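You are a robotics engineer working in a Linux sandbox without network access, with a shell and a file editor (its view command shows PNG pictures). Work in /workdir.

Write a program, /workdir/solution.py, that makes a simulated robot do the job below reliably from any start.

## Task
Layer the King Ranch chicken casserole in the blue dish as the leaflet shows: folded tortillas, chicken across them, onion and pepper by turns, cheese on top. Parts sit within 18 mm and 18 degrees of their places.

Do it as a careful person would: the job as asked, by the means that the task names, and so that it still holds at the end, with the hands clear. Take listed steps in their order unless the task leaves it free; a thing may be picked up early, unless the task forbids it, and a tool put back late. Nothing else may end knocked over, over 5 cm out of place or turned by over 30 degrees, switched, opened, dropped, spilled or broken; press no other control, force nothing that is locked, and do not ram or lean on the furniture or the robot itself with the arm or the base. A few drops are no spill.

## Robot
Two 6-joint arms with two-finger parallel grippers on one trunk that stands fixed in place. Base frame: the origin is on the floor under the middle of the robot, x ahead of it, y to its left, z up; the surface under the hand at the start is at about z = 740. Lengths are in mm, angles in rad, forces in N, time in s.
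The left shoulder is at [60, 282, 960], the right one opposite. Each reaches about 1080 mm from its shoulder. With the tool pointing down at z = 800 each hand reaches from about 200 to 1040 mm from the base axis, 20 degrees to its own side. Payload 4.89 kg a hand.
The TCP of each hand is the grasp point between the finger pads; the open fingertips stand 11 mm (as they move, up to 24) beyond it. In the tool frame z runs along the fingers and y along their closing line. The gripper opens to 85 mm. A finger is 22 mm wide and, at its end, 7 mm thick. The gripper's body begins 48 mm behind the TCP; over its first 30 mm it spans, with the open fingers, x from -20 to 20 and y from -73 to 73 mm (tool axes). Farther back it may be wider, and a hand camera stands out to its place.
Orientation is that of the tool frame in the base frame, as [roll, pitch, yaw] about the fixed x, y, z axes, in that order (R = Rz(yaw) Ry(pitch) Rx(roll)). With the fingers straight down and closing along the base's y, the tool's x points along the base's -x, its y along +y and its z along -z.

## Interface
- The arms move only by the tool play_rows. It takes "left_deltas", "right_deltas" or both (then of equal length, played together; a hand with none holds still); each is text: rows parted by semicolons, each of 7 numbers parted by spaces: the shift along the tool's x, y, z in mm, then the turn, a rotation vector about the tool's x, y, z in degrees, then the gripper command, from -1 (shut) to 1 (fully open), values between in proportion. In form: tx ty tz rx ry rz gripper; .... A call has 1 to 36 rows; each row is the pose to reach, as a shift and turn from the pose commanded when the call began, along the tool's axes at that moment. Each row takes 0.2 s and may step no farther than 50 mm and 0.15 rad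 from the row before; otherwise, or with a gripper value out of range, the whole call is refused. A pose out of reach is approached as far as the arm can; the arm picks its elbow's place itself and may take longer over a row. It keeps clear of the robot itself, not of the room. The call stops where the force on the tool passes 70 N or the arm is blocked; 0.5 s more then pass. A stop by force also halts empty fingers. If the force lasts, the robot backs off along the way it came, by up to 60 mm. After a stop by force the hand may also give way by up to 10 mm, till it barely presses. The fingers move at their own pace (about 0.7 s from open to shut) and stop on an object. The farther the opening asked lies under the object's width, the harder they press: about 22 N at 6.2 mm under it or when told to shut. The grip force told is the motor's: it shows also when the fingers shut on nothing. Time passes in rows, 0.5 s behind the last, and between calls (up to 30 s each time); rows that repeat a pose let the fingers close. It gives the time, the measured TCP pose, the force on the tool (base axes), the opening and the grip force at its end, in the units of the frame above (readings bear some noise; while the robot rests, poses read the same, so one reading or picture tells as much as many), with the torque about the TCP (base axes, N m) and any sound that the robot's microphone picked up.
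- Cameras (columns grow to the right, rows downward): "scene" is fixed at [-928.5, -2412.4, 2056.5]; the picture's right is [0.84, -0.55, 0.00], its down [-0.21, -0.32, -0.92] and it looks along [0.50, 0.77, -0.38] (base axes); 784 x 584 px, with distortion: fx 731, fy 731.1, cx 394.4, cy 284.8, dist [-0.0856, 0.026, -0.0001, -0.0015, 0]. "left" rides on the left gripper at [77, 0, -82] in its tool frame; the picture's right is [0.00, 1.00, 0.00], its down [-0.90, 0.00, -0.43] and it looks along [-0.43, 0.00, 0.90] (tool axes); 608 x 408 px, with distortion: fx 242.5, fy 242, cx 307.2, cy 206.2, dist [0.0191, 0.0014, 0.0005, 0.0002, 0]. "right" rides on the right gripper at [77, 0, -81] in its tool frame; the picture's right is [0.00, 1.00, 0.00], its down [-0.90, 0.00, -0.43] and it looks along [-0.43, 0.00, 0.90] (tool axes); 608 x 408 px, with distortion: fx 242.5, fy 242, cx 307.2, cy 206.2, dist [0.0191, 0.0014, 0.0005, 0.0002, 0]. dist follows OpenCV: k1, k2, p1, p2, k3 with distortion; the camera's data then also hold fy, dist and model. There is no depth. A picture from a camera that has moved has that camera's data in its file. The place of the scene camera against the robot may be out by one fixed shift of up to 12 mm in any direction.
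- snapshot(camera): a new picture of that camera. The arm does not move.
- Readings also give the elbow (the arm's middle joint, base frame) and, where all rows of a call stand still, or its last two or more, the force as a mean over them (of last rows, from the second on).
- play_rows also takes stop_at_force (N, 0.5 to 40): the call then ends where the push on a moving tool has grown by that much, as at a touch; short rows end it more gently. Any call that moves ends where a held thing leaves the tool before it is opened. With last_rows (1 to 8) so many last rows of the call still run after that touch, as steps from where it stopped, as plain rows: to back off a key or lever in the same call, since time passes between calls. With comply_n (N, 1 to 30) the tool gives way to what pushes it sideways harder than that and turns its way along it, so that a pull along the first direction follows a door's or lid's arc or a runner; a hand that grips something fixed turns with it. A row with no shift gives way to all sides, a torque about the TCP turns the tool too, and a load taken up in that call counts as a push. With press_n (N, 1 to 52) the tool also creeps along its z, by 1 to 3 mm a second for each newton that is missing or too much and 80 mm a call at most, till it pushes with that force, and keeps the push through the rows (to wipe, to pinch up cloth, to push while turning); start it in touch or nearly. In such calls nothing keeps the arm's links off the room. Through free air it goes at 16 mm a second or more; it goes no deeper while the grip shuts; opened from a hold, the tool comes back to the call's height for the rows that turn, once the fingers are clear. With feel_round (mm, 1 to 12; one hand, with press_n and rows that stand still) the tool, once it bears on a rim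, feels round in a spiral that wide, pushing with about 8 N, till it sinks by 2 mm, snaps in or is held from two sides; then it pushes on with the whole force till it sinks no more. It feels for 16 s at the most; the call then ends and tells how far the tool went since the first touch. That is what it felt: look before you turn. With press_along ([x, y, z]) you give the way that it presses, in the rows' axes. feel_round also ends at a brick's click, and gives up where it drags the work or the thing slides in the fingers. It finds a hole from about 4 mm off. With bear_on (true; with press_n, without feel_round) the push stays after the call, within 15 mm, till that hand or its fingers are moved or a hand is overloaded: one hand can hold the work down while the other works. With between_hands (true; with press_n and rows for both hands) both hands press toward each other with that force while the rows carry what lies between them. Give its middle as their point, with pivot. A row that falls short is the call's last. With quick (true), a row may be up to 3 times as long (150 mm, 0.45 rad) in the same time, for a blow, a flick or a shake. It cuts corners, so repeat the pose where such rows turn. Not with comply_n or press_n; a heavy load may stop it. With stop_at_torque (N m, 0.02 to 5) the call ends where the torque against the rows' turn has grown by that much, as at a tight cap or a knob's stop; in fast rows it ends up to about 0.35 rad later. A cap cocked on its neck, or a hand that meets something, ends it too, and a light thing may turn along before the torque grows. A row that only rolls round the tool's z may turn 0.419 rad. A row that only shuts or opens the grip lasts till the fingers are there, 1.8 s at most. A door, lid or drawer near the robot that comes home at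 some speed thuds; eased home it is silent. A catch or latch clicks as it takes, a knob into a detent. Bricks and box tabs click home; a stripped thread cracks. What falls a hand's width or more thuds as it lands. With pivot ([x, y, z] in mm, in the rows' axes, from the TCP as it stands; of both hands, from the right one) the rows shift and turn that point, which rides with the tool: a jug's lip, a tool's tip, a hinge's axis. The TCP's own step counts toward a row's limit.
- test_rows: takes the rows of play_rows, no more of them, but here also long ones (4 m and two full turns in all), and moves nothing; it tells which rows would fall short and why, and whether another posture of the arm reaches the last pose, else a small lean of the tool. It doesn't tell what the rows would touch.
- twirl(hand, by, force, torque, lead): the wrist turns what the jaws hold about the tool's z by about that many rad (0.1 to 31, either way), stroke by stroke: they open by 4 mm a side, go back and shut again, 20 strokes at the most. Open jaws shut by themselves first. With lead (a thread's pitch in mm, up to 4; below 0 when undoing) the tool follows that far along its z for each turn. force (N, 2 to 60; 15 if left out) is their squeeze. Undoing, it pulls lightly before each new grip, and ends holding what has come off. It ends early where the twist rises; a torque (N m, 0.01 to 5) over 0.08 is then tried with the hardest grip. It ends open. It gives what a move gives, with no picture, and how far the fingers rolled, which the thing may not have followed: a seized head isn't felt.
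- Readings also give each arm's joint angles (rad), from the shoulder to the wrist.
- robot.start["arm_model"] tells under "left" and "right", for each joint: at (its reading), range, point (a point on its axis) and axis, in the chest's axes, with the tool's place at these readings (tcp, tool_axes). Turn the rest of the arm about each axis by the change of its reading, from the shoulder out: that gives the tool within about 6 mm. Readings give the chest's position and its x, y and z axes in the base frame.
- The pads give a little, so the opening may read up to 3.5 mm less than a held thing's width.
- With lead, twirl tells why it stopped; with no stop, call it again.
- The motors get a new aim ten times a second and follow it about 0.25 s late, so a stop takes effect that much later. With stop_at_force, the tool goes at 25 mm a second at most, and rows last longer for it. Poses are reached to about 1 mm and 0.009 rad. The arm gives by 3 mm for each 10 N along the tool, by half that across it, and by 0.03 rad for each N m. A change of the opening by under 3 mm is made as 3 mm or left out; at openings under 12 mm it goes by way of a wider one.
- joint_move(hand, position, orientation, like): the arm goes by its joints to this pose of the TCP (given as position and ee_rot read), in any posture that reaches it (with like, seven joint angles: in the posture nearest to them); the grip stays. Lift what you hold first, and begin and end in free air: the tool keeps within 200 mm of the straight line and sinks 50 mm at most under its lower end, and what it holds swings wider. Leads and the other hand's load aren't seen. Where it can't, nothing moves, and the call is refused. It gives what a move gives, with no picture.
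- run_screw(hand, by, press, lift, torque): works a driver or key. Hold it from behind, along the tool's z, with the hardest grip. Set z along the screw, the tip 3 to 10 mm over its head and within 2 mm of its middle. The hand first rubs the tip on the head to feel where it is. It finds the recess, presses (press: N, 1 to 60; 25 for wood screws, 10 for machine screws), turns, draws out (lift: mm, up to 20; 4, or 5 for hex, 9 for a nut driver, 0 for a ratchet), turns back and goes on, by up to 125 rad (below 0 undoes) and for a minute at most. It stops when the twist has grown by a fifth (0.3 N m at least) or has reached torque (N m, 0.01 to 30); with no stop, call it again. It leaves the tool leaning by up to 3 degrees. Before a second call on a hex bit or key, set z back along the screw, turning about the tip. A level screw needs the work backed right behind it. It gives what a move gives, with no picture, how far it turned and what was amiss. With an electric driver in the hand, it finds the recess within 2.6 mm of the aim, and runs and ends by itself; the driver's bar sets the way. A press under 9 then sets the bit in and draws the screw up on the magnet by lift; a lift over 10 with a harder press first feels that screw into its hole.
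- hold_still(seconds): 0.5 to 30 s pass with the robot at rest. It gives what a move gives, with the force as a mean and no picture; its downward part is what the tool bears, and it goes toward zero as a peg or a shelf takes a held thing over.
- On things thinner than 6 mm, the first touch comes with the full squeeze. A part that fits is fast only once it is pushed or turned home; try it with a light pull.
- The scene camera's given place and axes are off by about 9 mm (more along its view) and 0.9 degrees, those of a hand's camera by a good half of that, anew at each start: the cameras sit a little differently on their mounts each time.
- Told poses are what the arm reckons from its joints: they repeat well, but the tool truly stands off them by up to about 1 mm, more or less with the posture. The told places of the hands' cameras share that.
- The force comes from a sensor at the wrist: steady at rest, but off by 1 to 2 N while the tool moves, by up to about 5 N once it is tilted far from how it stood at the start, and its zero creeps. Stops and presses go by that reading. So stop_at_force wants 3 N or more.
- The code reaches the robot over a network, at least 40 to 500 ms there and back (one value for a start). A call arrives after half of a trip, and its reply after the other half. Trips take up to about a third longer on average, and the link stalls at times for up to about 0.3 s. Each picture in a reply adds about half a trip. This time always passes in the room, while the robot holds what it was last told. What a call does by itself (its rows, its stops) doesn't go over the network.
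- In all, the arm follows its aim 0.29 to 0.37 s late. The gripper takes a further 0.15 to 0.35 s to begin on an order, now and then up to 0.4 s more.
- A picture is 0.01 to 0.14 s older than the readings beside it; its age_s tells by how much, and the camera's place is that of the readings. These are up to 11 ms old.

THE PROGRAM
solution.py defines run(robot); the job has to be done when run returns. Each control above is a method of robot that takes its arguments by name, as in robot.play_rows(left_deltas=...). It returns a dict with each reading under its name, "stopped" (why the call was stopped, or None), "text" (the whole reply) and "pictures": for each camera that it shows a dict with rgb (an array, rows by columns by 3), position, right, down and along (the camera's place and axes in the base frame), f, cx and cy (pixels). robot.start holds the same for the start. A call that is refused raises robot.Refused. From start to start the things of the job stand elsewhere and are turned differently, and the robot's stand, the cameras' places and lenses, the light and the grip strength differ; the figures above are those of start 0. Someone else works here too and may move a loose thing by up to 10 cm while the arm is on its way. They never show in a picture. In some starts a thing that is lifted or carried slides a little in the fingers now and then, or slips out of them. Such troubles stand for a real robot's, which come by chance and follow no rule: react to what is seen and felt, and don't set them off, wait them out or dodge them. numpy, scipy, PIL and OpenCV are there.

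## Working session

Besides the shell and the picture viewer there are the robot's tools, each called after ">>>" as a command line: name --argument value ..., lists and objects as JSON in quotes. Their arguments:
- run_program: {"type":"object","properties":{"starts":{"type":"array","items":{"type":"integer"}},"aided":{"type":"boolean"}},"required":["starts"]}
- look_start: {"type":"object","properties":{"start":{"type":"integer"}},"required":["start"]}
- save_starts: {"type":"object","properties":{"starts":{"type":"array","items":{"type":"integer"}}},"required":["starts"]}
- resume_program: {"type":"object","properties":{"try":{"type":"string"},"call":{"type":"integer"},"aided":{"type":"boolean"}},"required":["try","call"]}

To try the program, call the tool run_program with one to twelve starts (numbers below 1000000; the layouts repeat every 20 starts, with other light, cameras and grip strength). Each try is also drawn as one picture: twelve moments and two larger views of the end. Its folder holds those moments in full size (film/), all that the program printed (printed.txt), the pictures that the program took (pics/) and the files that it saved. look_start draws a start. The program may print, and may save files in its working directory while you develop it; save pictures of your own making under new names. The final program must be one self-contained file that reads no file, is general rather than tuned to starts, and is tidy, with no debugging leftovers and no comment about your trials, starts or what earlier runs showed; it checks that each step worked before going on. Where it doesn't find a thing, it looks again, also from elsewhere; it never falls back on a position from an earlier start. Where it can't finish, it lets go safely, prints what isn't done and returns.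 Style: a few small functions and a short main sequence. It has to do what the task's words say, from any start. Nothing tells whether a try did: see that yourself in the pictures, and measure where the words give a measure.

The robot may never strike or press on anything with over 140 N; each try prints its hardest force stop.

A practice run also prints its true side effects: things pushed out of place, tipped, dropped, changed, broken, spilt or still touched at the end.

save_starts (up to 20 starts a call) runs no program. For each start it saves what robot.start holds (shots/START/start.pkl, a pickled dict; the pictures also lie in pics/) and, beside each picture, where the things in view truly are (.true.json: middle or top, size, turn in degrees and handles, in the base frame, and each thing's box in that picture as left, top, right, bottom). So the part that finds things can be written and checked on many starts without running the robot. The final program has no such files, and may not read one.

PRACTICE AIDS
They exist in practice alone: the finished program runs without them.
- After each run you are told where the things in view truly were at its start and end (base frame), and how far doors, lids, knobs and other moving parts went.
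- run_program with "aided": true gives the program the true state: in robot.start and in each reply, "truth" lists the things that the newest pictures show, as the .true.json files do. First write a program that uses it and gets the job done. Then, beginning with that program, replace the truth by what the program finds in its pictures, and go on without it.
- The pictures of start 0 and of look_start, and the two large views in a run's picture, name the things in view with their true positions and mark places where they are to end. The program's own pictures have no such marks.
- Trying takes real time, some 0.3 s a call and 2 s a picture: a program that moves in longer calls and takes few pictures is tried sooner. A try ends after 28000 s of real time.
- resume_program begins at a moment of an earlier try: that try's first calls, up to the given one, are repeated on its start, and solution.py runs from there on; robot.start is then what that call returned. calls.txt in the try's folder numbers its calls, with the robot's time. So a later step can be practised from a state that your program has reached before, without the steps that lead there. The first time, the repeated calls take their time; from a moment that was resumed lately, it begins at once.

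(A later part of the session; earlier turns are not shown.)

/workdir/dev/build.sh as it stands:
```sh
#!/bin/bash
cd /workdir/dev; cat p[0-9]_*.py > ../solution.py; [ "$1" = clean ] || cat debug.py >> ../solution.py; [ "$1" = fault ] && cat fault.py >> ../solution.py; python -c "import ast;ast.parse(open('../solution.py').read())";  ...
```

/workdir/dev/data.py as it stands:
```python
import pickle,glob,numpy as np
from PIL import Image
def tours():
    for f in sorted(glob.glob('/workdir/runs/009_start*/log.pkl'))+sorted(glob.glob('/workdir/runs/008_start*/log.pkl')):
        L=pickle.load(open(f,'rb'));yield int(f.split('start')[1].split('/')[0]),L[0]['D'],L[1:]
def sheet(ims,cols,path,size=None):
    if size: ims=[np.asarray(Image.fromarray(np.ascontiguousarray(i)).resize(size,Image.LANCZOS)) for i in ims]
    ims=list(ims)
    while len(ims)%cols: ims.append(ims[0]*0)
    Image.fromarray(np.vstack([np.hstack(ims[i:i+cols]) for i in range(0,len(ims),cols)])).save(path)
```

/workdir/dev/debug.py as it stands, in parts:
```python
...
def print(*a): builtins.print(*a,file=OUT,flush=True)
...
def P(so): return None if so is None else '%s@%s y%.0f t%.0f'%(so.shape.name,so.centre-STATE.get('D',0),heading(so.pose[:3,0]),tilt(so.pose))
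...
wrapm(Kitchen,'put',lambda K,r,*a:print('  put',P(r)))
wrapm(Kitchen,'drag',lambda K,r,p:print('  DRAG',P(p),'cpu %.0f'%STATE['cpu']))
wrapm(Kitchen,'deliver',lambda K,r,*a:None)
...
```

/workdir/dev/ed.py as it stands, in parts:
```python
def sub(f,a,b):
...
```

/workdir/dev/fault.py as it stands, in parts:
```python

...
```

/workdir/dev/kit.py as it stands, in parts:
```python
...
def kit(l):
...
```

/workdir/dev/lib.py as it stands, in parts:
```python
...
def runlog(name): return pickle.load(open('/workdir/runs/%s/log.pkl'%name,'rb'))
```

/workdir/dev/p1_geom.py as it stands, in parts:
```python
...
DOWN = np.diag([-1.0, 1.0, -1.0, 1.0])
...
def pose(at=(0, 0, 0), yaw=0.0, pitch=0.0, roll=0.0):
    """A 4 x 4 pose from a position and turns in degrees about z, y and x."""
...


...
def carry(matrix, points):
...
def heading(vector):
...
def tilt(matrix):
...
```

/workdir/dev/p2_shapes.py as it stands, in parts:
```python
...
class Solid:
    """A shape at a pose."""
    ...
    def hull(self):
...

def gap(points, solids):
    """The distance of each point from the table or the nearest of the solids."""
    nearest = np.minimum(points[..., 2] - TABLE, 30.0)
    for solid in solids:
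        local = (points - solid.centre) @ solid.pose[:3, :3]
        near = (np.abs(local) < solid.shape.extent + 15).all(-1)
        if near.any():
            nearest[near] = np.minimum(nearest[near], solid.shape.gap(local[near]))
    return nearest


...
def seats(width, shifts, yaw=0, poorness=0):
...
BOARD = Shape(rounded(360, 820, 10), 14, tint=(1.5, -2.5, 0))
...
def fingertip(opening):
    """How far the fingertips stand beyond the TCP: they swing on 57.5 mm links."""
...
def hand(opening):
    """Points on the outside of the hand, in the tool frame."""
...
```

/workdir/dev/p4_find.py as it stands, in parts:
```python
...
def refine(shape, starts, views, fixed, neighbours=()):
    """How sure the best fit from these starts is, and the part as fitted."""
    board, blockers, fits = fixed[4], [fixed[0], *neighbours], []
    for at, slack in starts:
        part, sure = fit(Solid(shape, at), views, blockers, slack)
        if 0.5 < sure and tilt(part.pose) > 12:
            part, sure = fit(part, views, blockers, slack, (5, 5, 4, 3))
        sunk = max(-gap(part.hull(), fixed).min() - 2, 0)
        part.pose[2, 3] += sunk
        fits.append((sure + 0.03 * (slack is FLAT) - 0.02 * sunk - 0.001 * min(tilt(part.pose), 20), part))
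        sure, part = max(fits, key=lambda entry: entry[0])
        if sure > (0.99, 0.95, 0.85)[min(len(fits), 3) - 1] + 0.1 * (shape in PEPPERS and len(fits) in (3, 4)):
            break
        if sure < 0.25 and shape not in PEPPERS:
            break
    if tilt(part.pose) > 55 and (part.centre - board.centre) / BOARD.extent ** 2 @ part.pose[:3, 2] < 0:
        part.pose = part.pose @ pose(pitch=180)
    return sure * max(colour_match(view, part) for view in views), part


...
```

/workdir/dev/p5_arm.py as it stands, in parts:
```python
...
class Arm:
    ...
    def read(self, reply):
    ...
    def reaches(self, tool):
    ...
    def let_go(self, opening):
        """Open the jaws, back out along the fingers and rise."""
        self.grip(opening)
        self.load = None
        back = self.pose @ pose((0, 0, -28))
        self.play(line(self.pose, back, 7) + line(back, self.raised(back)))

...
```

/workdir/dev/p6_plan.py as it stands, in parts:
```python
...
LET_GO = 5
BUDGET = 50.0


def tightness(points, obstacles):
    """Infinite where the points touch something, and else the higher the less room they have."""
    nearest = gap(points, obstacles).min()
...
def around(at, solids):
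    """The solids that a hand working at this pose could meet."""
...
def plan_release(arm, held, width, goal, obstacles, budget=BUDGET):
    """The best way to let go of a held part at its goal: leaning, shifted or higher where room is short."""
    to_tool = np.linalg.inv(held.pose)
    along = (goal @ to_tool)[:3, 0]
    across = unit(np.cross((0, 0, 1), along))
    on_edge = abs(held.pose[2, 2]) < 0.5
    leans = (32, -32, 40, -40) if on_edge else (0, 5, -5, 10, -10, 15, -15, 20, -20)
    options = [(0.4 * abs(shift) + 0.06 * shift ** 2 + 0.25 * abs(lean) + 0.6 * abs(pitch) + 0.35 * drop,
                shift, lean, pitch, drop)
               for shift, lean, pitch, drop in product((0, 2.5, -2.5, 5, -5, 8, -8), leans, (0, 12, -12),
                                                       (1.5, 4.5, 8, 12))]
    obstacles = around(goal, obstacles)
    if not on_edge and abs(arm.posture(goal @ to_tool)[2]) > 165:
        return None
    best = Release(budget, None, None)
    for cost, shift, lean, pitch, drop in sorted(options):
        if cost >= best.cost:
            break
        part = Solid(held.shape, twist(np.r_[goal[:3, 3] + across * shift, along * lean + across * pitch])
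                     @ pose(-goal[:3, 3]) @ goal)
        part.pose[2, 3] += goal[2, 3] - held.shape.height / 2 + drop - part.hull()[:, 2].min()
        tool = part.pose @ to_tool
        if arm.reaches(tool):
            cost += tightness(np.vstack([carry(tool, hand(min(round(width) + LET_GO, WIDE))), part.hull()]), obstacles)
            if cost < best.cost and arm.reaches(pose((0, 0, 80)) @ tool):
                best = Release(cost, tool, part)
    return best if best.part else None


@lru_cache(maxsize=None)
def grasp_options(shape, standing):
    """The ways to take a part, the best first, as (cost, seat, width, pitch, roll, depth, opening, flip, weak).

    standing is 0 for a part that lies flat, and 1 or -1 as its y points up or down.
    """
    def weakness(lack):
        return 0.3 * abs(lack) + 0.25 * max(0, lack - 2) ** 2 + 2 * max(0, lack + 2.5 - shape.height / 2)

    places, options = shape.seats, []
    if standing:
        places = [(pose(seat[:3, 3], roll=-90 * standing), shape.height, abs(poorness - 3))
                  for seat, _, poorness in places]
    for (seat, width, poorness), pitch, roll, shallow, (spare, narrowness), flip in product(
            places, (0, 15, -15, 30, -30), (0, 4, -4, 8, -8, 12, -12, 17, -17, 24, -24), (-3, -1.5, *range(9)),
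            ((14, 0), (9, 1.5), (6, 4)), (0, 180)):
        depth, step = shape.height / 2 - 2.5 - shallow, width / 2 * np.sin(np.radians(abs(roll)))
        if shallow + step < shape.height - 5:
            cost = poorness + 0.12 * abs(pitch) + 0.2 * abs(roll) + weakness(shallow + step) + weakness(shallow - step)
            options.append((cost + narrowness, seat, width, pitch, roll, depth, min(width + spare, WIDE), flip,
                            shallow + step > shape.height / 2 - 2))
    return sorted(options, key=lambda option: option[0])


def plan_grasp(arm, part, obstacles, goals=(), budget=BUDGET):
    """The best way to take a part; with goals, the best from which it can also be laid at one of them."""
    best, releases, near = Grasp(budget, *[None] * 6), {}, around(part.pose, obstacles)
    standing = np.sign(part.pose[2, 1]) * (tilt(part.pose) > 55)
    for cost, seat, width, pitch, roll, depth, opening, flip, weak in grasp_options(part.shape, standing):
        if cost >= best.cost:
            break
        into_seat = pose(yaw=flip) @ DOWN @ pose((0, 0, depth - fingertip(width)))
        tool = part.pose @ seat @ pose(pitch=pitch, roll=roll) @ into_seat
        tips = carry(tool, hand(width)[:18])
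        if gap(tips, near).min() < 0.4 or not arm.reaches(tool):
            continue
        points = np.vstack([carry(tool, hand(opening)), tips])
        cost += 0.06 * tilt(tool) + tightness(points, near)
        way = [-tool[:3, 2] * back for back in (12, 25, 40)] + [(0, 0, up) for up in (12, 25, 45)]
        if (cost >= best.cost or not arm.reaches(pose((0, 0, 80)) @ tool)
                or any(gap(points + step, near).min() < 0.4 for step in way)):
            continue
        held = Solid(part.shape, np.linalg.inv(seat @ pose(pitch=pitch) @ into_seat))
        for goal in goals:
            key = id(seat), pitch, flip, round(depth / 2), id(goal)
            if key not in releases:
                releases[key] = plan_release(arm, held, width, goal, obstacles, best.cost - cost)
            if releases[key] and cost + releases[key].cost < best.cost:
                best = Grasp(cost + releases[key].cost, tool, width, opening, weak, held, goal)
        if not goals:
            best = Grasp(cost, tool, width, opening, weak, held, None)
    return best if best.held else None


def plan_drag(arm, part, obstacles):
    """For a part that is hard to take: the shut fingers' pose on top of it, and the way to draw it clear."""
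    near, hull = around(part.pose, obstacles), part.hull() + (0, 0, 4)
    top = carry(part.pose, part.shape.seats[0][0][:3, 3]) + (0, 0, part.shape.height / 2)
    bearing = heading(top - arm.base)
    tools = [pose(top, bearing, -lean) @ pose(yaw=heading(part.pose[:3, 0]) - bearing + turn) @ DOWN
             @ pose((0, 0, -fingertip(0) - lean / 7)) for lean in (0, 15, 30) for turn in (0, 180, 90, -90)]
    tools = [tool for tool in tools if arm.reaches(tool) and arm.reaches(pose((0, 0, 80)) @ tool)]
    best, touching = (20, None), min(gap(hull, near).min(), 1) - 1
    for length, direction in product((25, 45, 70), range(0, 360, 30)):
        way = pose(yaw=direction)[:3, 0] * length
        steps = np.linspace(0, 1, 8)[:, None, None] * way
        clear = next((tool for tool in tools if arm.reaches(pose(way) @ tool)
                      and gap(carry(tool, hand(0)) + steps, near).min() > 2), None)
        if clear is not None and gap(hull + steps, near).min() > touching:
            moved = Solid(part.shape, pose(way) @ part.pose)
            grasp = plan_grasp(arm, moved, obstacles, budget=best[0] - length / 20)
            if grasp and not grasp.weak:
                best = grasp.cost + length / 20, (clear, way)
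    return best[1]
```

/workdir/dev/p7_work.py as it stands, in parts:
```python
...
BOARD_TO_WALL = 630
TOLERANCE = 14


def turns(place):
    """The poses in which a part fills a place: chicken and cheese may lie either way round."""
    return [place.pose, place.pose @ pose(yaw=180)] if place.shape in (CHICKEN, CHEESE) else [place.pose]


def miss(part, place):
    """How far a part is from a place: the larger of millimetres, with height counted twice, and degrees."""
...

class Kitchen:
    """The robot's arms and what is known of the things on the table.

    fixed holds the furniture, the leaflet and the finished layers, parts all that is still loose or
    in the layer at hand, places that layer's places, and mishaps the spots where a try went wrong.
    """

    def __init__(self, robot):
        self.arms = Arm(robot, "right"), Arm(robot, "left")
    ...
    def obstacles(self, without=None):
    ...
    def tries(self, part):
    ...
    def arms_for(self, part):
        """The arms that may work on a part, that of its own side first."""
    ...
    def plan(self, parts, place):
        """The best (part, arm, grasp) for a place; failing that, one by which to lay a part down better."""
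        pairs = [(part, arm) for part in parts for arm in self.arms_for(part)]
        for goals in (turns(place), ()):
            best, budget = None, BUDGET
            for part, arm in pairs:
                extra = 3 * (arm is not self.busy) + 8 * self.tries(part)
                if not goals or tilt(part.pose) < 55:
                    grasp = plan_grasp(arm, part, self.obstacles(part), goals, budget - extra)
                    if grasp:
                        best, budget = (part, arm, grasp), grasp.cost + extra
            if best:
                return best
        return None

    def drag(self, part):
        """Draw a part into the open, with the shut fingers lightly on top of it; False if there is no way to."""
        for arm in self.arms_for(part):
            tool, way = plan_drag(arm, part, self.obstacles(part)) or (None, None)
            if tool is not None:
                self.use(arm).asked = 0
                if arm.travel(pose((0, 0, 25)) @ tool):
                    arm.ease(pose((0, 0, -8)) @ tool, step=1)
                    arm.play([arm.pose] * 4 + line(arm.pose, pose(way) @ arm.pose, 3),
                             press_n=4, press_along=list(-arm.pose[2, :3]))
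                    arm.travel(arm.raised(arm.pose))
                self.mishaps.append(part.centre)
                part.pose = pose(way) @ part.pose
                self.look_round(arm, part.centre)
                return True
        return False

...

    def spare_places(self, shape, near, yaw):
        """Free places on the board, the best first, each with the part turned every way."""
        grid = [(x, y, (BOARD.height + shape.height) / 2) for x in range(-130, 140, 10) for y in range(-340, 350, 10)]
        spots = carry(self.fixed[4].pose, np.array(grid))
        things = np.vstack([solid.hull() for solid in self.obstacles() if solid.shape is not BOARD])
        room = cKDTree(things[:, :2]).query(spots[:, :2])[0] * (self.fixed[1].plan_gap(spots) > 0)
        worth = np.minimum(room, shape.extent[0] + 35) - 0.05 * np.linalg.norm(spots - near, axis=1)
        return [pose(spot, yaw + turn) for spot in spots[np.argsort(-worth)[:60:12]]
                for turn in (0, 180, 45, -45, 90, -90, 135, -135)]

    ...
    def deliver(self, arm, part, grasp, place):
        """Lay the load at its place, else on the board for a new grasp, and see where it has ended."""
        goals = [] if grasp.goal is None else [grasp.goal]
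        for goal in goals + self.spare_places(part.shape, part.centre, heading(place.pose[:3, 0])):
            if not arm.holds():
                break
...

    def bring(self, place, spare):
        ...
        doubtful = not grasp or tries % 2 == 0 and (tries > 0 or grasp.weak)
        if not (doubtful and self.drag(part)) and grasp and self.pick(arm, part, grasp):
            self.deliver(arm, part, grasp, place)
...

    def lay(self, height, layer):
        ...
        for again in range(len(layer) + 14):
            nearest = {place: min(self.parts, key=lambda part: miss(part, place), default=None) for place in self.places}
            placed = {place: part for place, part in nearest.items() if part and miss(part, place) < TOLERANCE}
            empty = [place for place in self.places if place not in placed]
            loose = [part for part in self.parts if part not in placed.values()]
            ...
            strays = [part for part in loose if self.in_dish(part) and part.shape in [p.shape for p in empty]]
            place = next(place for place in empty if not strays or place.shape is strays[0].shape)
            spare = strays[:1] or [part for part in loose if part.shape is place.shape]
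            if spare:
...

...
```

```bash
cd /workdir/dev; cp p*.py old/; cat ed.py kit.py; sed -n 1,80p lib.py; cat /tmp/n.py; ls ../runs
```

```text
def sub(f,a,b):
    f='/workdir/dev/'+f;s=open(f).read(); assert s.count(a)==1,(f,a,s.count(a)); open(f,'w').write(s.replace(a,b))
import sys,time
from lib import *
from PIL import Image
class R: start={'chest position':[0,0,960],**{s+k:v for s in('left','right') for k,v in (('_position',np.zeros(3)),('_ee_rot',np.zeros(3)),('_gripper_width',85),('_gripper_force',0))}}
def kit(l):
    K=Kitchen(R);K.dish=l['dish'];K.fixed=furniture(K.dish)+[Solid(LEAFLET,l['leaflet'])]+des(l['done']);K.parts=des(l['parts']);K.arms[1].wall=K.dish[1,3]+630
    h,layer=RECIPE[{0:0,4:1,8:2,13:3,16:3}[len(l['done'])]];K.places=[Solid(shape,K.dish@pose((x,y,h+shape.height/2),yaw)) for shape,x,y,yaw in layer];return K
def ready_views(L):
    l=[x for x in L if x['tag']!='get_ready'][0];G=[x for x in L if x['tag']=='get_ready'][1:]
    last={s:[x for x in L if x['side']==s and x['tag']!='get_ready'] for s in('left','right')}
    V=[]
    for x in G:
        if not last[x['side']]: continue
        z=last[x['side']][0];V.append(View(x['pic'],pose(-z['bias'])@x['T'],min(x['w'],85),z['corr'],z['cast'],z['bias']))
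    return V,l['dish'],l
import glob,os
for _f in sorted(glob.glob('/workdir/dev/p[0-9]_*.py')): exec(compile(open(_f).read(),_f,'exec'))
from data import *
def mk(l,corr=(np.eye(4),0)):
    T=l['T'] if 'T' in l else np.vstack([np.c_[l['R'],l['p']],[0,0,0,1]])
    return View(l['pic'],T,l['w'],*corr)
def draw(view,solids,z=1,col=(0,255,0),dim=True):
    im=view.picture['rgb'].astype(np.float32)
    im=np.clip(im*min(2,200/np.percentile(im,97)),0,255).astype(np.uint8)
    if dim: im[view.clear==0]=im[view.clear==0]*0.7+np.array([0,0,60])
    im=cv2.resize(im,None,fx=z,fy=z,interpolation=cv2.INTER_CUBIC)
    for s in solids:
        m,_=view.silhouette(s.shape,s.pose)
        for c in cv2.findContours(m,cv2.RETR_EXTERNAL,cv2.CHAIN_APPROX_NONE)[0]:
            for p in c[::3,0]: cv2.circle(im,(int((p[0]+.5)*z),int((p[1]+.5)*z)),max(0,z-1),col,-1)
    return im[::-1,::-1].copy()
KIND={'folded tortilla':TORTILLA,'chicken piece':CHICKEN,'half onion slice':ONION,'green pepper strip':GREEN_PEPPER,'red pepper strip':RED_PEPPER,'cheese slice':CHEESE}
NAME={v:k for k,v in KIND.items()}
def tsolid(t):
    sh=KIND[t['name']]
    return Solid(sh,pose(t['centre'],t['yaw']+(90 if sh not in(CHICKEN,CHEESE) else 0)))
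def alltruth(L):
    seen={}
    for l in L:
        for t in l['truth']:
            if t['name'] in KIND: seen.setdefault((t['name'],tuple(np.round(np.array(t['centre'])/1))),t)
    return list(seen.values())
np.set_printoptions(precision=1,suppress=True,linewidth=200)
def closeups():
    C=pickle.load(open('/workdir/dev/corr.pkl','rb'))
    for s,D,L in tours():
        F=furniture(pose(D-[0,0,8]));G={}
        for l in L:
            if l['tag'][0]=='close': G.setdefault((l['side'],l['tag'][1],tuple(l['tag'][2])),[]).append(l)
        for (side,name,c),ls in G.items():
            ts=[t for t in ls[0]['truth'] if t['name']==name]
            if not ts: continue
            t=min(ts,key=lambda t:np.linalg.norm(np.subtract(t['centre'],c)))
            if np.linalg.norm(np.subtract(t['centre'],c))>5: continue
            yield s,side,t,[mk(l,C[s,side]) for l in ls],F
def crop(v,solids,centre,r=75,z=3,dim=False):
    im=draw(v,[],z,dim=dim)[::-1,::-1].copy()
    for so in solids:
        m,px=v.silhouette(so.shape,so.pose)
        for c in cv2.findContours(m,cv2.RETR_EXTERNAL,cv2.CHAIN_APPROX_NONE)[0]:
            for p in c[::3,0]: cv2.circle(im,(int((p[0]+.5)*z),int((p[1]+.5)*z)),1,(0,255,255),-1)
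    u,w=(v.project(np.array(centre,float))*z).astype(int);R=r*z
    im=np.pad(im,((R,R),(R,R),(0,0)));u=np.clip(u,0,608*z);w=np.clip(w,0,408*z)
    return im[w:w+2*R,u:u+2*R][::-1,::-1].copy()
def mv(l):
    return View(l['pic'],l['T'],min(l['w'],85),l['corr'],l['cast'],l['bias'])
FN={f.name:f for f in FOODS}
def des(ps): return [Solid(FN[n],p) for n,p in ps]
def runlog(name): return pickle.load(open('/workdir/runs/%s/log.pkl'%name,'rb'))
import sys;sys.path.insert(0,'/workdir/dev')
from kit import *
def groups(L):
    G=[]
    for i,l in enumerate(L):
        if G and L[i-1]['tag']==l['tag'] and ser(L[i-1])==ser(l): G[-1].append(i)
        else: G.append([i])
    return G
def ser(l): return [p.tobytes() for n,p in l['parts']]
if __name__=='__main__':
    L=runlog('015_start17');G=[g for g in groups(L) if L[g[0]]['tag']=='inspect' and len(g)==3];g=G[0]
    K=kit(L[g[0]]);a=[crop(mv(L[i]),[],K.dish[:3,3]+(0,50,50),125,2) for i in g]
    L=runlog('015_start2');G=groups(L)
    g=[g for g in G if L[g[0]]['tag']=='deliver' and any(t['name'].startswith('chick') and 60<t['tilt']<120 for t in L[g[0]]['truth'])][0]
    t=[t for t in L[g[0]]['truth'] if t['name'].startswith('chick') and 60<t['tilt']<120][0];print(t,g)
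    b=[crop(mv(L[i]),[],t['centre'],125,2) for i in g]
    Image.fromarray(np.vstack([np.hstack(a),np.hstack(b)])).save('/tmp/o.png')
002_start1
003_start0
004_start0
005_start0
006_start0
007_start0
008_start21
008_start23
009_start10
009_start11
009_start12
009_start13
009_start14
009_start16
009_start18
009_start2
009_start4
009_start5
009_start7
009_start9
010_start0
010_start2
010_start7
011_start1
011_start10
011_start11
011_start12
011_start13
011_start14
011_start16
011_start3
011_start4
011_start5
011_start8
011_start9
012_start13
012_start5
012_start6
012_start9
013_start13
013_start9
014_start15
014_start17
014_start18
014_start19
015_start15
015_start17
015_start2
015_start7
016_start13
016_start9
```

```bash
cd /workdir/dev; cat > /tmp/e1.py <<'EOF'
from ed import sub
sub('p6_plan.py','''    leans = (32, -32, 40, -40) if on_edge else (0, 5, -5, 10, -10, 15, -15, 20, -20)
    options = [(0.4 * abs(shift) + 0.06 * shift ** 2 + 0.25 * abs(lean) + 0.6 * abs(pitch) + 0.35 * drop,
                shift, lean, pitch, drop)
               for shift, lean, pitch, drop in product((0, 2.5, -2.5, 5, -5, 8, -8), leans, (0, 12, -12),
                                                       (1.5, 4.5, 8, 12))]
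''','''    ways = (((32, -32, 40, -40), (0,), (1, 3)) if on_edge
            else ((0, 5, -5, 10, -10, 15, -15, 20, -20), (0, 12, -12), (1.5, 4.5, 8, 12)))
    options = [(0.4 * abs(shift) + 0.06 * shift ** 2 + 0.25 * abs(lean) + 0.6 * abs(pitch) + 0.35 * drop,
                shift, lean, pitch, drop) for shift, lean, pitch, drop in product((0, 2.5, -2.5, 5, -5, 8, -8), *ways)]
''')
sub('p6_plan.py','''    """The best way to let go of a held part at its goal: leaning, shifted or higher where room is short."""
''','''    """The best way to let go of a held part at its goal: leaning, shifted or higher where room is short.

    A part that is held on edge is leant so far over, with its edge on the ground, that it falls flat.
    """
''')
sub('p6_plan.py','''        places = [(pose(seat[:3, 3], roll=-90 * standing), shape.height, abs(poorness - 3))
                  for seat, _, poorness in places]
''','''        places = [(pose(seat[:3, 3], roll=-90 * standing), shape.height,
                   0.3 * poorness + 0.4 * (12 - standing * seat[1, 3])) for seat, _, poorness in places]
''')
sub('p5_arm.py','''        back = self.pose @ pose((0, 0, -28))
''','''        back = self.pose @ pose((0, 0, -28 - tilt(self.pose) / 4))
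''')
sub('p7_work.py','''            best, budget = None, BUDGET
            for part, arm in pairs:
                extra = 3 * (arm is not self.busy) + 8 * self.tries(part)
                if not goals or tilt(part.pose) < 55:
                    grasp = plan_grasp(arm, part, self.obstacles(part), goals, budget - extra)
                    if grasp:
                        best, budget = (part, arm, grasp), grasp.cost + extra
''','''            best, least = None, np.inf
            for part, arm in pairs:
                extra = 3 * (arm is not self.busy) + 8 * self.tries(part)
                aims = self.spare_places(part, place)[:16] if goals and standing(part) else goals
                grasp = plan_grasp(arm, part, self.obstacles(part), aims, min(BUDGET, least - extra))
                if grasp:
                    best, least = (part, arm, grasp), grasp.cost + extra
''')
sub('p7_work.py','''    def spare_places(self, shape, near, yaw):
        """Free places on the board, the best first, each with the part turned every way."""
        grid = [(x, y, (BOARD.height + shape.height) / 2) for x in range(-130, 140, 10) for y in range(-340, 350, 10)]
        spots = carry(self.fixed[4].pose, np.array(grid))
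''','''    def spare_places(self, part, place):
        """Free places on the board, the best first, each with the part turned as for its place or any other way."""
        height = (BOARD.height + part.shape.height) / 2
        spots = carry(self.fixed[4].pose, np.array(list(product(range(-130, 140, 10), range(-340, 350, 10), [height]))))
''')
sub('p7_work.py','''        worth = np.minimum(room, shape.extent[0] + 35) - 0.05 * np.linalg.norm(spots - near, axis=1)
        return [pose(spot, yaw + turn) for spot in spots[np.argsort(-worth)[:60:12]]
''','''        worth = np.minimum(room, part.shape.extent[0] + 35) - 0.05 * np.linalg.norm(spots - part.centre, axis=1)
        return [pose(spot, heading(place.pose[:3, 0]) + turn) for spot in spots[np.argsort(-worth)[:60:12]]
''')
sub('p7_work.py','''self.spare_places(part.shape, part.centre, heading(place.pose[:3, 0])):''','''self.spare_places(part, place):''')
sub('p6_plan.py','''def grasp_options(shape, standing):''','''def grasp_options(shape, upright):''')
sub('p6_plan.py','''    standing is 0 for a part that lies flat, and 1 or -1 as its y points up or down.''','''    upright is 0 for a part that lies flat, and 1 or -1 as its y points up or down.''')
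sub('p6_plan.py','''    if standing:
        places = [(pose(seat[:3, 3], roll=-90 * standing), shape.height,
                   0.3 * poorness + 0.4 * (12 - standing * seat[1, 3])) for seat, _, poorness in places]
''','''    if upright:
        places = [(pose(seat[:3, 3], roll=-90 * upright), shape.height,
                   0.3 * poorness + 0.4 * (12 - upright * seat[1, 3])) for seat, _, poorness in places]
''')
sub('p6_plan.py','''    standing = np.sign(part.pose[2, 1]) * (tilt(part.pose) > 55)
    for cost, seat, width, pitch, roll, depth, opening, flip, weak in grasp_options(part.shape, standing):''','''    upright = np.sign(part.pose[2, 1]) * standing(part)
    for cost, seat, width, pitch, roll, depth, opening, flip, weak in grasp_options(part.shape, upright):''')
sub('p4_find.py','''    if tilt(part.pose) > 55 and (''','''    if standing(part) and (''')
sub('p2_shapes.py','''def gap(points, solids):''','''def standing(part):
    return tilt(part.pose) > 55


def gap(points, solids):''')
EOF
python /tmp/e1.py; cat > /tmp/s1.py <<'EOF'
import sys;sys.path.insert(0,'/workdir/dev')
from kit import *
for name in ('016_start9','016_start13','015_start15','012_start5','012_start9','011_start13'):
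    L=runlog(name);seen=set()
    for l in L:
        if l['tag']!='pick' or l['leaflet'] is None: continue
        K=kit(l)
        for p in K.parts:
            if standing(p) and tuple(np.rint(p.centre/8)) not in seen:
                seen.add(tuple(np.rint(p.centre/8)))
                pl=Solid(p.shape,K.dish@pose((0,49,47)))
                t=time.process_time();r=K.plan([p],pl)
                if not r: print(name,p.shape.name,'None');continue
                _,arm,g=r
                rel=g.goal is not None and plan_release(arm,g.held,g.width,g.goal,K.obstacles(p))
                print(name,p.shape.name,p.centre-K.dish[:3,3],'rocker' if p.pose[2,1]>0 else 'arch',arm.side,'cost %.1f tilt %.0f'%(g.cost,tilt(g.tool)),'held',g.held.centre,rel and ('rel %.1f tilt %.0f low %.1f'%(rel.cost,tilt(rel.part.pose),rel.part.hull()[:,2].min()-754),g.goal[:3,3]-K.dish[:3,3],round(heading(g.goal[:3,0]))),'cpu %.1f'%(time.process_time()-t))
EOF
python /tmp/s1.py
```

```text
Traceback (most recent call last):
  File "/tmp/e1.py", line 1, in <module>
    from ed import sub
ModuleNotFoundError: No module named 'ed'
Traceback (most recent call last):
  File "/tmp/s1.py", line 9, in <module>
    if standing(p) and tuple(np.rint(p.centre/8)) not in seen:
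       ^^^^^^^^
NameError: name 'standing' is not defined. Did you mean: 'heading'?
```

```bash
cd /workdir/dev; export PYTHONPATH=/workdir/dev; python /tmp/e1.py; python /tmp/s1.py
```

```text
Traceback (most recent call last):
  File "/tmp/s1.py", line 2, in <module>
    from kit import *
  File "/workdir/dev/kit.py", line 2, in <module>
    from lib import *
  File "/workdir/dev/lib.py", line 2, in <module>
    for _f in sorted(glob.glob('/workdir/dev/p[0-9]_*.py')): exec(compile(open(_f).read(),_f,'exec'))
                                                             ~~~~^^^^^^^^^^^^^^^^^^^^^^^^^^^^^^^^^^^^
  File "/workdir/dev/p1_geom.py", line 6, in <module>
    import cv2
ModuleNotFoundError: No module named 'cv2'
```

```bash
cd /workdir/dev; grep -c "standing" p*.py; python /tmp/s1.py
```

```text
p1_geom.py:0
p2_shapes.py:1
p3_see.py:0
p4_find.py:1
p5_arm.py:0
p6_plan.py:1
p7_work.py:1
016_start9 green pepper [-78.9 434.2  -2.8] rocker left cost 16.9 tilt 4 held [38.9 -0.  23.9] ('rel 11.1 tilt 40 low 3.0', array([170.2, 109.7,   7. ]), -45) cpu 1.7
016_start9 green pepper [-108.5  506.8   -3.3] rocker left cost 18.3 tilt 14 held [-36.5   0.   35.8] ('rel 9.1 tilt 32 low 3.0', array([170.2, 109.7,   7. ]), 45) cpu 1.4
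016_start13 green pepper [  9.8 431.3  -3.5] rocker left cost 15.6 tilt 1 held [38.9 -0.  23.9] ('rel 11.1 tilt 40 low 3.0', array([120.4, 309.8,   7. ]), 180) cpu 2.6
015_start15 red pepper [ 51.1 222.6  10.7] rocker left cost 14.9 tilt 3 held [-38.9  -0.   25.9] ('rel 9.1 tilt 32 low 3.0', array([120., 280.,   7.]), 45) cpu 8.5
015_start15 red pepper [ 47.9 236.1  10.5] rocker left cost 14.9 tilt 2 held [-38.9   0.   25.9] ('rel 9.1 tilt 32 low 3.0', array([ 50., 330.,   7.]), 180) cpu 5.5
015_start15 red pepper [ 76.9 237.7  10.5] rocker left cost 14.9 tilt 1 held [38.9 -0.  25.9] ('rel 9.1 tilt 32 low 3.0', array([ 80., 330.,   7.]), 180) cpu 6.5
015_start15 red pepper [ 81.3 226.9  10.5] rocker left cost 14.8 tilt 1 held [-38.9   0.   25.9] ('rel 9.1 tilt 32 low 3.0', array([ 80., 320.,   7.]), 180) cpu 6.0
015_start15 red pepper [ 83.9 226.8  10.5] rocker left cost 14.9 tilt 2 held [-38.9   0.   25.9] ('rel 9.1 tilt 32 low 3.0', array([ 80., 320.,   7.]), 180) cpu 5.4
015_start15 red pepper [100.3 205.7  10.6] rocker left cost 14.9 tilt 2 held [-38.9  -0.   25.9] ('rel 9.1 tilt 32 low 3.0', array([190., 240.,   7.]), -45) cpu 9.5
015_start15 red pepper [ 91.8 228.3  10.5] rocker left cost 14.8 tilt 1 held [-38.9   0.   25.9] ('rel 9.1 tilt 32 low 3.0', array([ 90., 320.,   7.]), 180) cpu 4.3
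015_start15 red pepper [114.5 224.9  10.5] rocker left cost 14.9 tilt 1 held [38.9 -0.  25.9] ('rel 9.1 tilt 32 low 3.0', array([110., 320.,   7.]), 180) cpu 6.5
012_start9 green pepper [-77.8 434.9  -3.4] rocker left cost 18.2 tilt 8 held [38.9 -0.  23.9] ('rel 11.1 tilt 40 low 3.0', array([170.1, 109.8,   7. ]), -45) cpu 2.5
012_start9 red pepper [145.9 421.9   7.6] rocker left cost 15.0 tilt 4 held [38.9 -0.  25.9] ('rel 9.1 tilt 32 low 3.0', array([150.3, 289.8,   7. ]), 180) cpu 4.2
011_start13 green pepper [ 10.  430.7  -3.5] rocker left cost 16.7 tilt 1 held [38.9 -0.  24.9] ('rel 11.1 tilt 40 low 3.0', array([120.5, 309.8,   7. ]), 180) cpu 2.9
011_start13 green pepper [  9.8 351.5  10.5] rocker left cost 14.9 tilt 1 held [38.9 -0.  25.9] ('rel 9.1 tilt 32 low 3.0', array([ 10.4, 260. ,   7. ]), 45) cpu 3.4
011_start13 green pepper [ 10.3 350.2  10.5] rocker left cost 14.8 tilt 0 held [-38.9   0.   25.9] ('rel 9.1 tilt 32 low 3.0', array([ 10.4, 260. ,   7. ]), 45) cpu 3.3
```

```bash
cd /workdir/dev; cat > /tmp/e2.py <<'EOF'
import sys;sys.path.insert(0,'/workdir/dev')
from ed import sub
s=open('/workdir/dev/p6_plan.py').read()
s=s[:s.index('def plan_drag')]+'''def plan_press(arm, part, way, obstacles):
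    """The pose in which the shut fingers, set on top of the part, can draw it that way; None if there is none."""
    top = carry(part.pose, part.shape.seats[0][0][:3, 3]) + (0, 0, part.shape.height / 2)
    bearing, steps = heading(top - arm.base), np.linspace(0, way, 8)[:, None]
    for lean, turn in product((0, 15, 30), (0, 180, 90, -90)):
        tool = (pose(top, bearing, -lean) @ pose(yaw=heading(part.pose[:3, 0]) - bearing + turn) @ DOWN
                @ pose((0, 0, -fingertip(0) - lean / 7)))
        if (all(arm.reaches(pose(step) @ tool) for step in ((0, 0, 0), (0, 0, 80), way))
                and gap(carry(tool, hand(0)) + steps, obstacles).min() > 2):
            return tool
    return None


def plan_drag(arm, part, place, obstacles):
    """For a part that is hard to take: the fingers' pose on it and the way to draw it to its place, or else clear."""
    near, hull = around(part.pose, obstacles), part.hull() + (0, 0, 4)
    home, level = (place.centre - part.centre) * (1, 1, 0), pose(place.centre, heading(part.pose[:3, 0]))
    if np.linalg.norm(home) < NEARLY and miss(Solid(part.shape, level), place) < TOLERANCE:
        return plan_press(arm, part, home, near), home
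    best, least, touching = (None, None), 20, min(gap(hull, near).min(), 1) - 1
    for length, direction in product((25, 45, 70), range(0, 360, 30)):
        way = pose(yaw=direction)[:3, 0] * length
        tool = plan_press(arm, part, way, near)
        if tool is not None and gap(hull + np.linspace(0, way, 8)[:, None], near).min() > touching:
            grasp = plan_grasp(arm, Solid(part.shape, pose(way) @ part.pose), obstacles, budget=least - length / 20)
            if grasp and not grasp.weak:
                best, least = (tool, way), grasp.cost + length / 20
    return best
'''
open('/workdir/dev/p6_plan.py','w').write(s)
s=open('/workdir/dev/p7_work.py').read()
a,b=s.index('def turns'),s.index('class Kitchen')
block=s[a:b];s=s[:a]+s[b:];open('/workdir/dev/p7_work.py','w').write(s)
sub('p7_work.py','TOLERANCE = 14\n','')
sub('p6_plan.py','BUDGET = 50.0\n\n\n','BUDGET = 50.0\nTOLERANCE, NEARLY = 14, 45\n\n\n'+block)
sub('p7_work.py','''    def drag(self, part):
        """Draw a part into the open, with the shut fingers lightly on top of it; False if there is no way to."""
        for arm in self.arms_for(part):
            tool, way = plan_drag(arm, part, self.obstacles(part)) or (None, None)
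''','''    def drag(self, part, place):
        """Draw a part home or into the open, with the shut fingers lightly on it; False if there is no way to."""
        for arm in self.arms_for(part):
            tool, way = plan_drag(arm, part, place, self.obstacles(part))
''')
sub('p7_work.py','self.drag(part))','self.drag(part, place))')
sub('p7_work.py','''            nearest = {place: min(self.parts, key=lambda part: miss(part, place), default=None) for place in self.places}
            placed = {place: part for place, part in nearest.items() if part and miss(part, place) < TOLERANCE}
''','''            placed = {place: part for place, part in product(self.places, self.parts)
                      if miss(part, place) < TOLERANCE + min(self.tries(part), 3)}
''')
sub('p7_work.py','''            place = next(place for place in empty if not strays or place.shape is strays[0].shape)
''','''            if strays:
                empty.sort(key=lambda place: (place.shape is not strays[0].shape, min(miss(strays[0], place), NEARLY)))
            place = empty[0]
''')
sub('debug.py',"lambda K,r,p:print('  DRAG',P(p),","lambda K,r,p,pl:print('  DRAG',r,P(p),")
EOF
python /tmp/e2.py; cat dragtest.py; python /tmp/n.py
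```

```text
_pr=Proxy.play_rows
def pr(s,**k):
    o=_pr(s,**k);side='left' if 'left_deltas' in k else 'right'
    if STATE['tag']=='drag' and ('press_n' in k or 'stop_at_force' in k or STATE.get('next')):
        print('     row',list(k)[1:],o[side+'_position'],o[side+'_wrist_force'],o['stopped'])
    STATE['next']='stop_at_force' in k
    return o
Proxy.play_rows=pr
_pd=plan_drag
def plan_drag(arm,part,obs):
    r=_pd(arm,part,obs);print('   dragplan',r and (tilt(r[0]),r[1]));return r
def _run(robot):
    K=Kitchen(robot);K.get_ready()
    h,layer=RECIPE[0];K.places=[Solid(shape,K.dish@pose((x,y,h+shape.height/2),yaw)) for shape,x,y,yaw in layer]
    todo=sorted([p for p in K.parts if p.shape is TORTILLA],key=lambda p:-p.centre[0])
    todo=[todo[0],todo[0],todo[-1],todo[-2]]+[max([p for p in K.parts if p.shape is f],key=lambda p:tilt(p.pose)) for f in FOODS[1:]]
    for old in todo:
        old=min([p for p in K.parts if p.shape is old.shape],key=lambda p:np.linalg.norm(p.centre-old.centre))
        p=K.examine(K.arms_for(old)[0],old)
        if p:
            K.drag(p);q=min([q for q in K.parts if q.shape is p.shape],key=lambda q:np.linalg.norm(p.centre-q.centre));print('  now',P(q),'moved',q.centre-p.centre)
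    K.clear_hands()
{'name': 'chicken piece', 'centre': [677.0, -181.0, 776.0], 'size': [115.0, 45.0, 18.0], 'yaw': 165.0, 'tilt': 90, 'foot_top_z': [753.0, 800.0]} [135, 136, 137]
```

View /tmp/o.png

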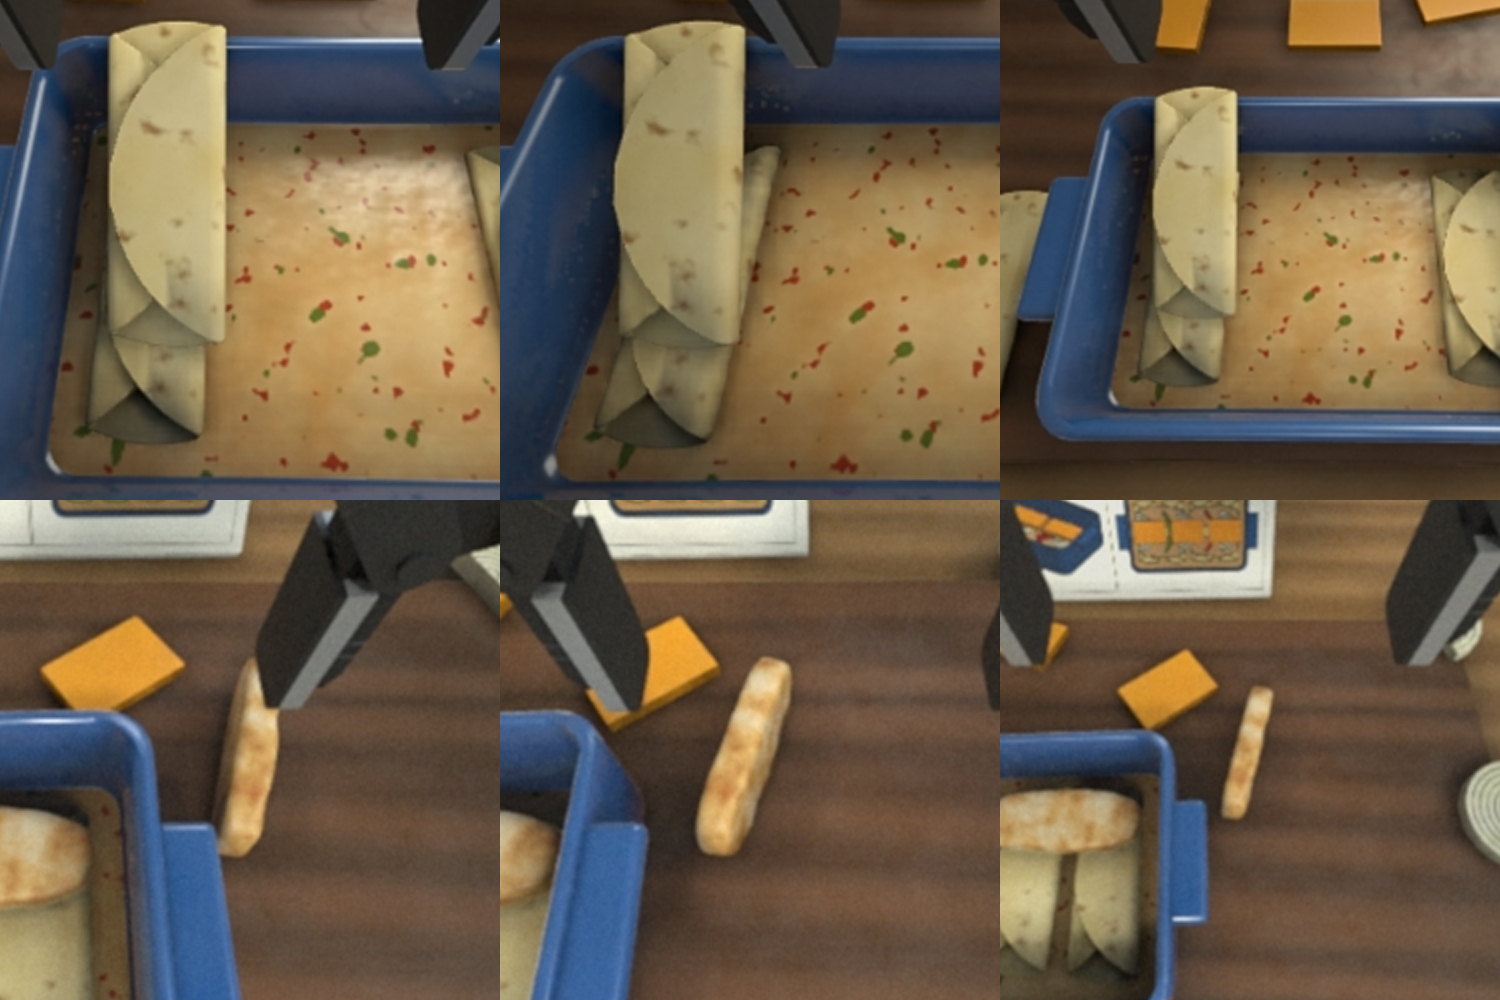

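```bash
cd /workdir/dev; ./build.sh
```

```text
1235 ../solution.py
```

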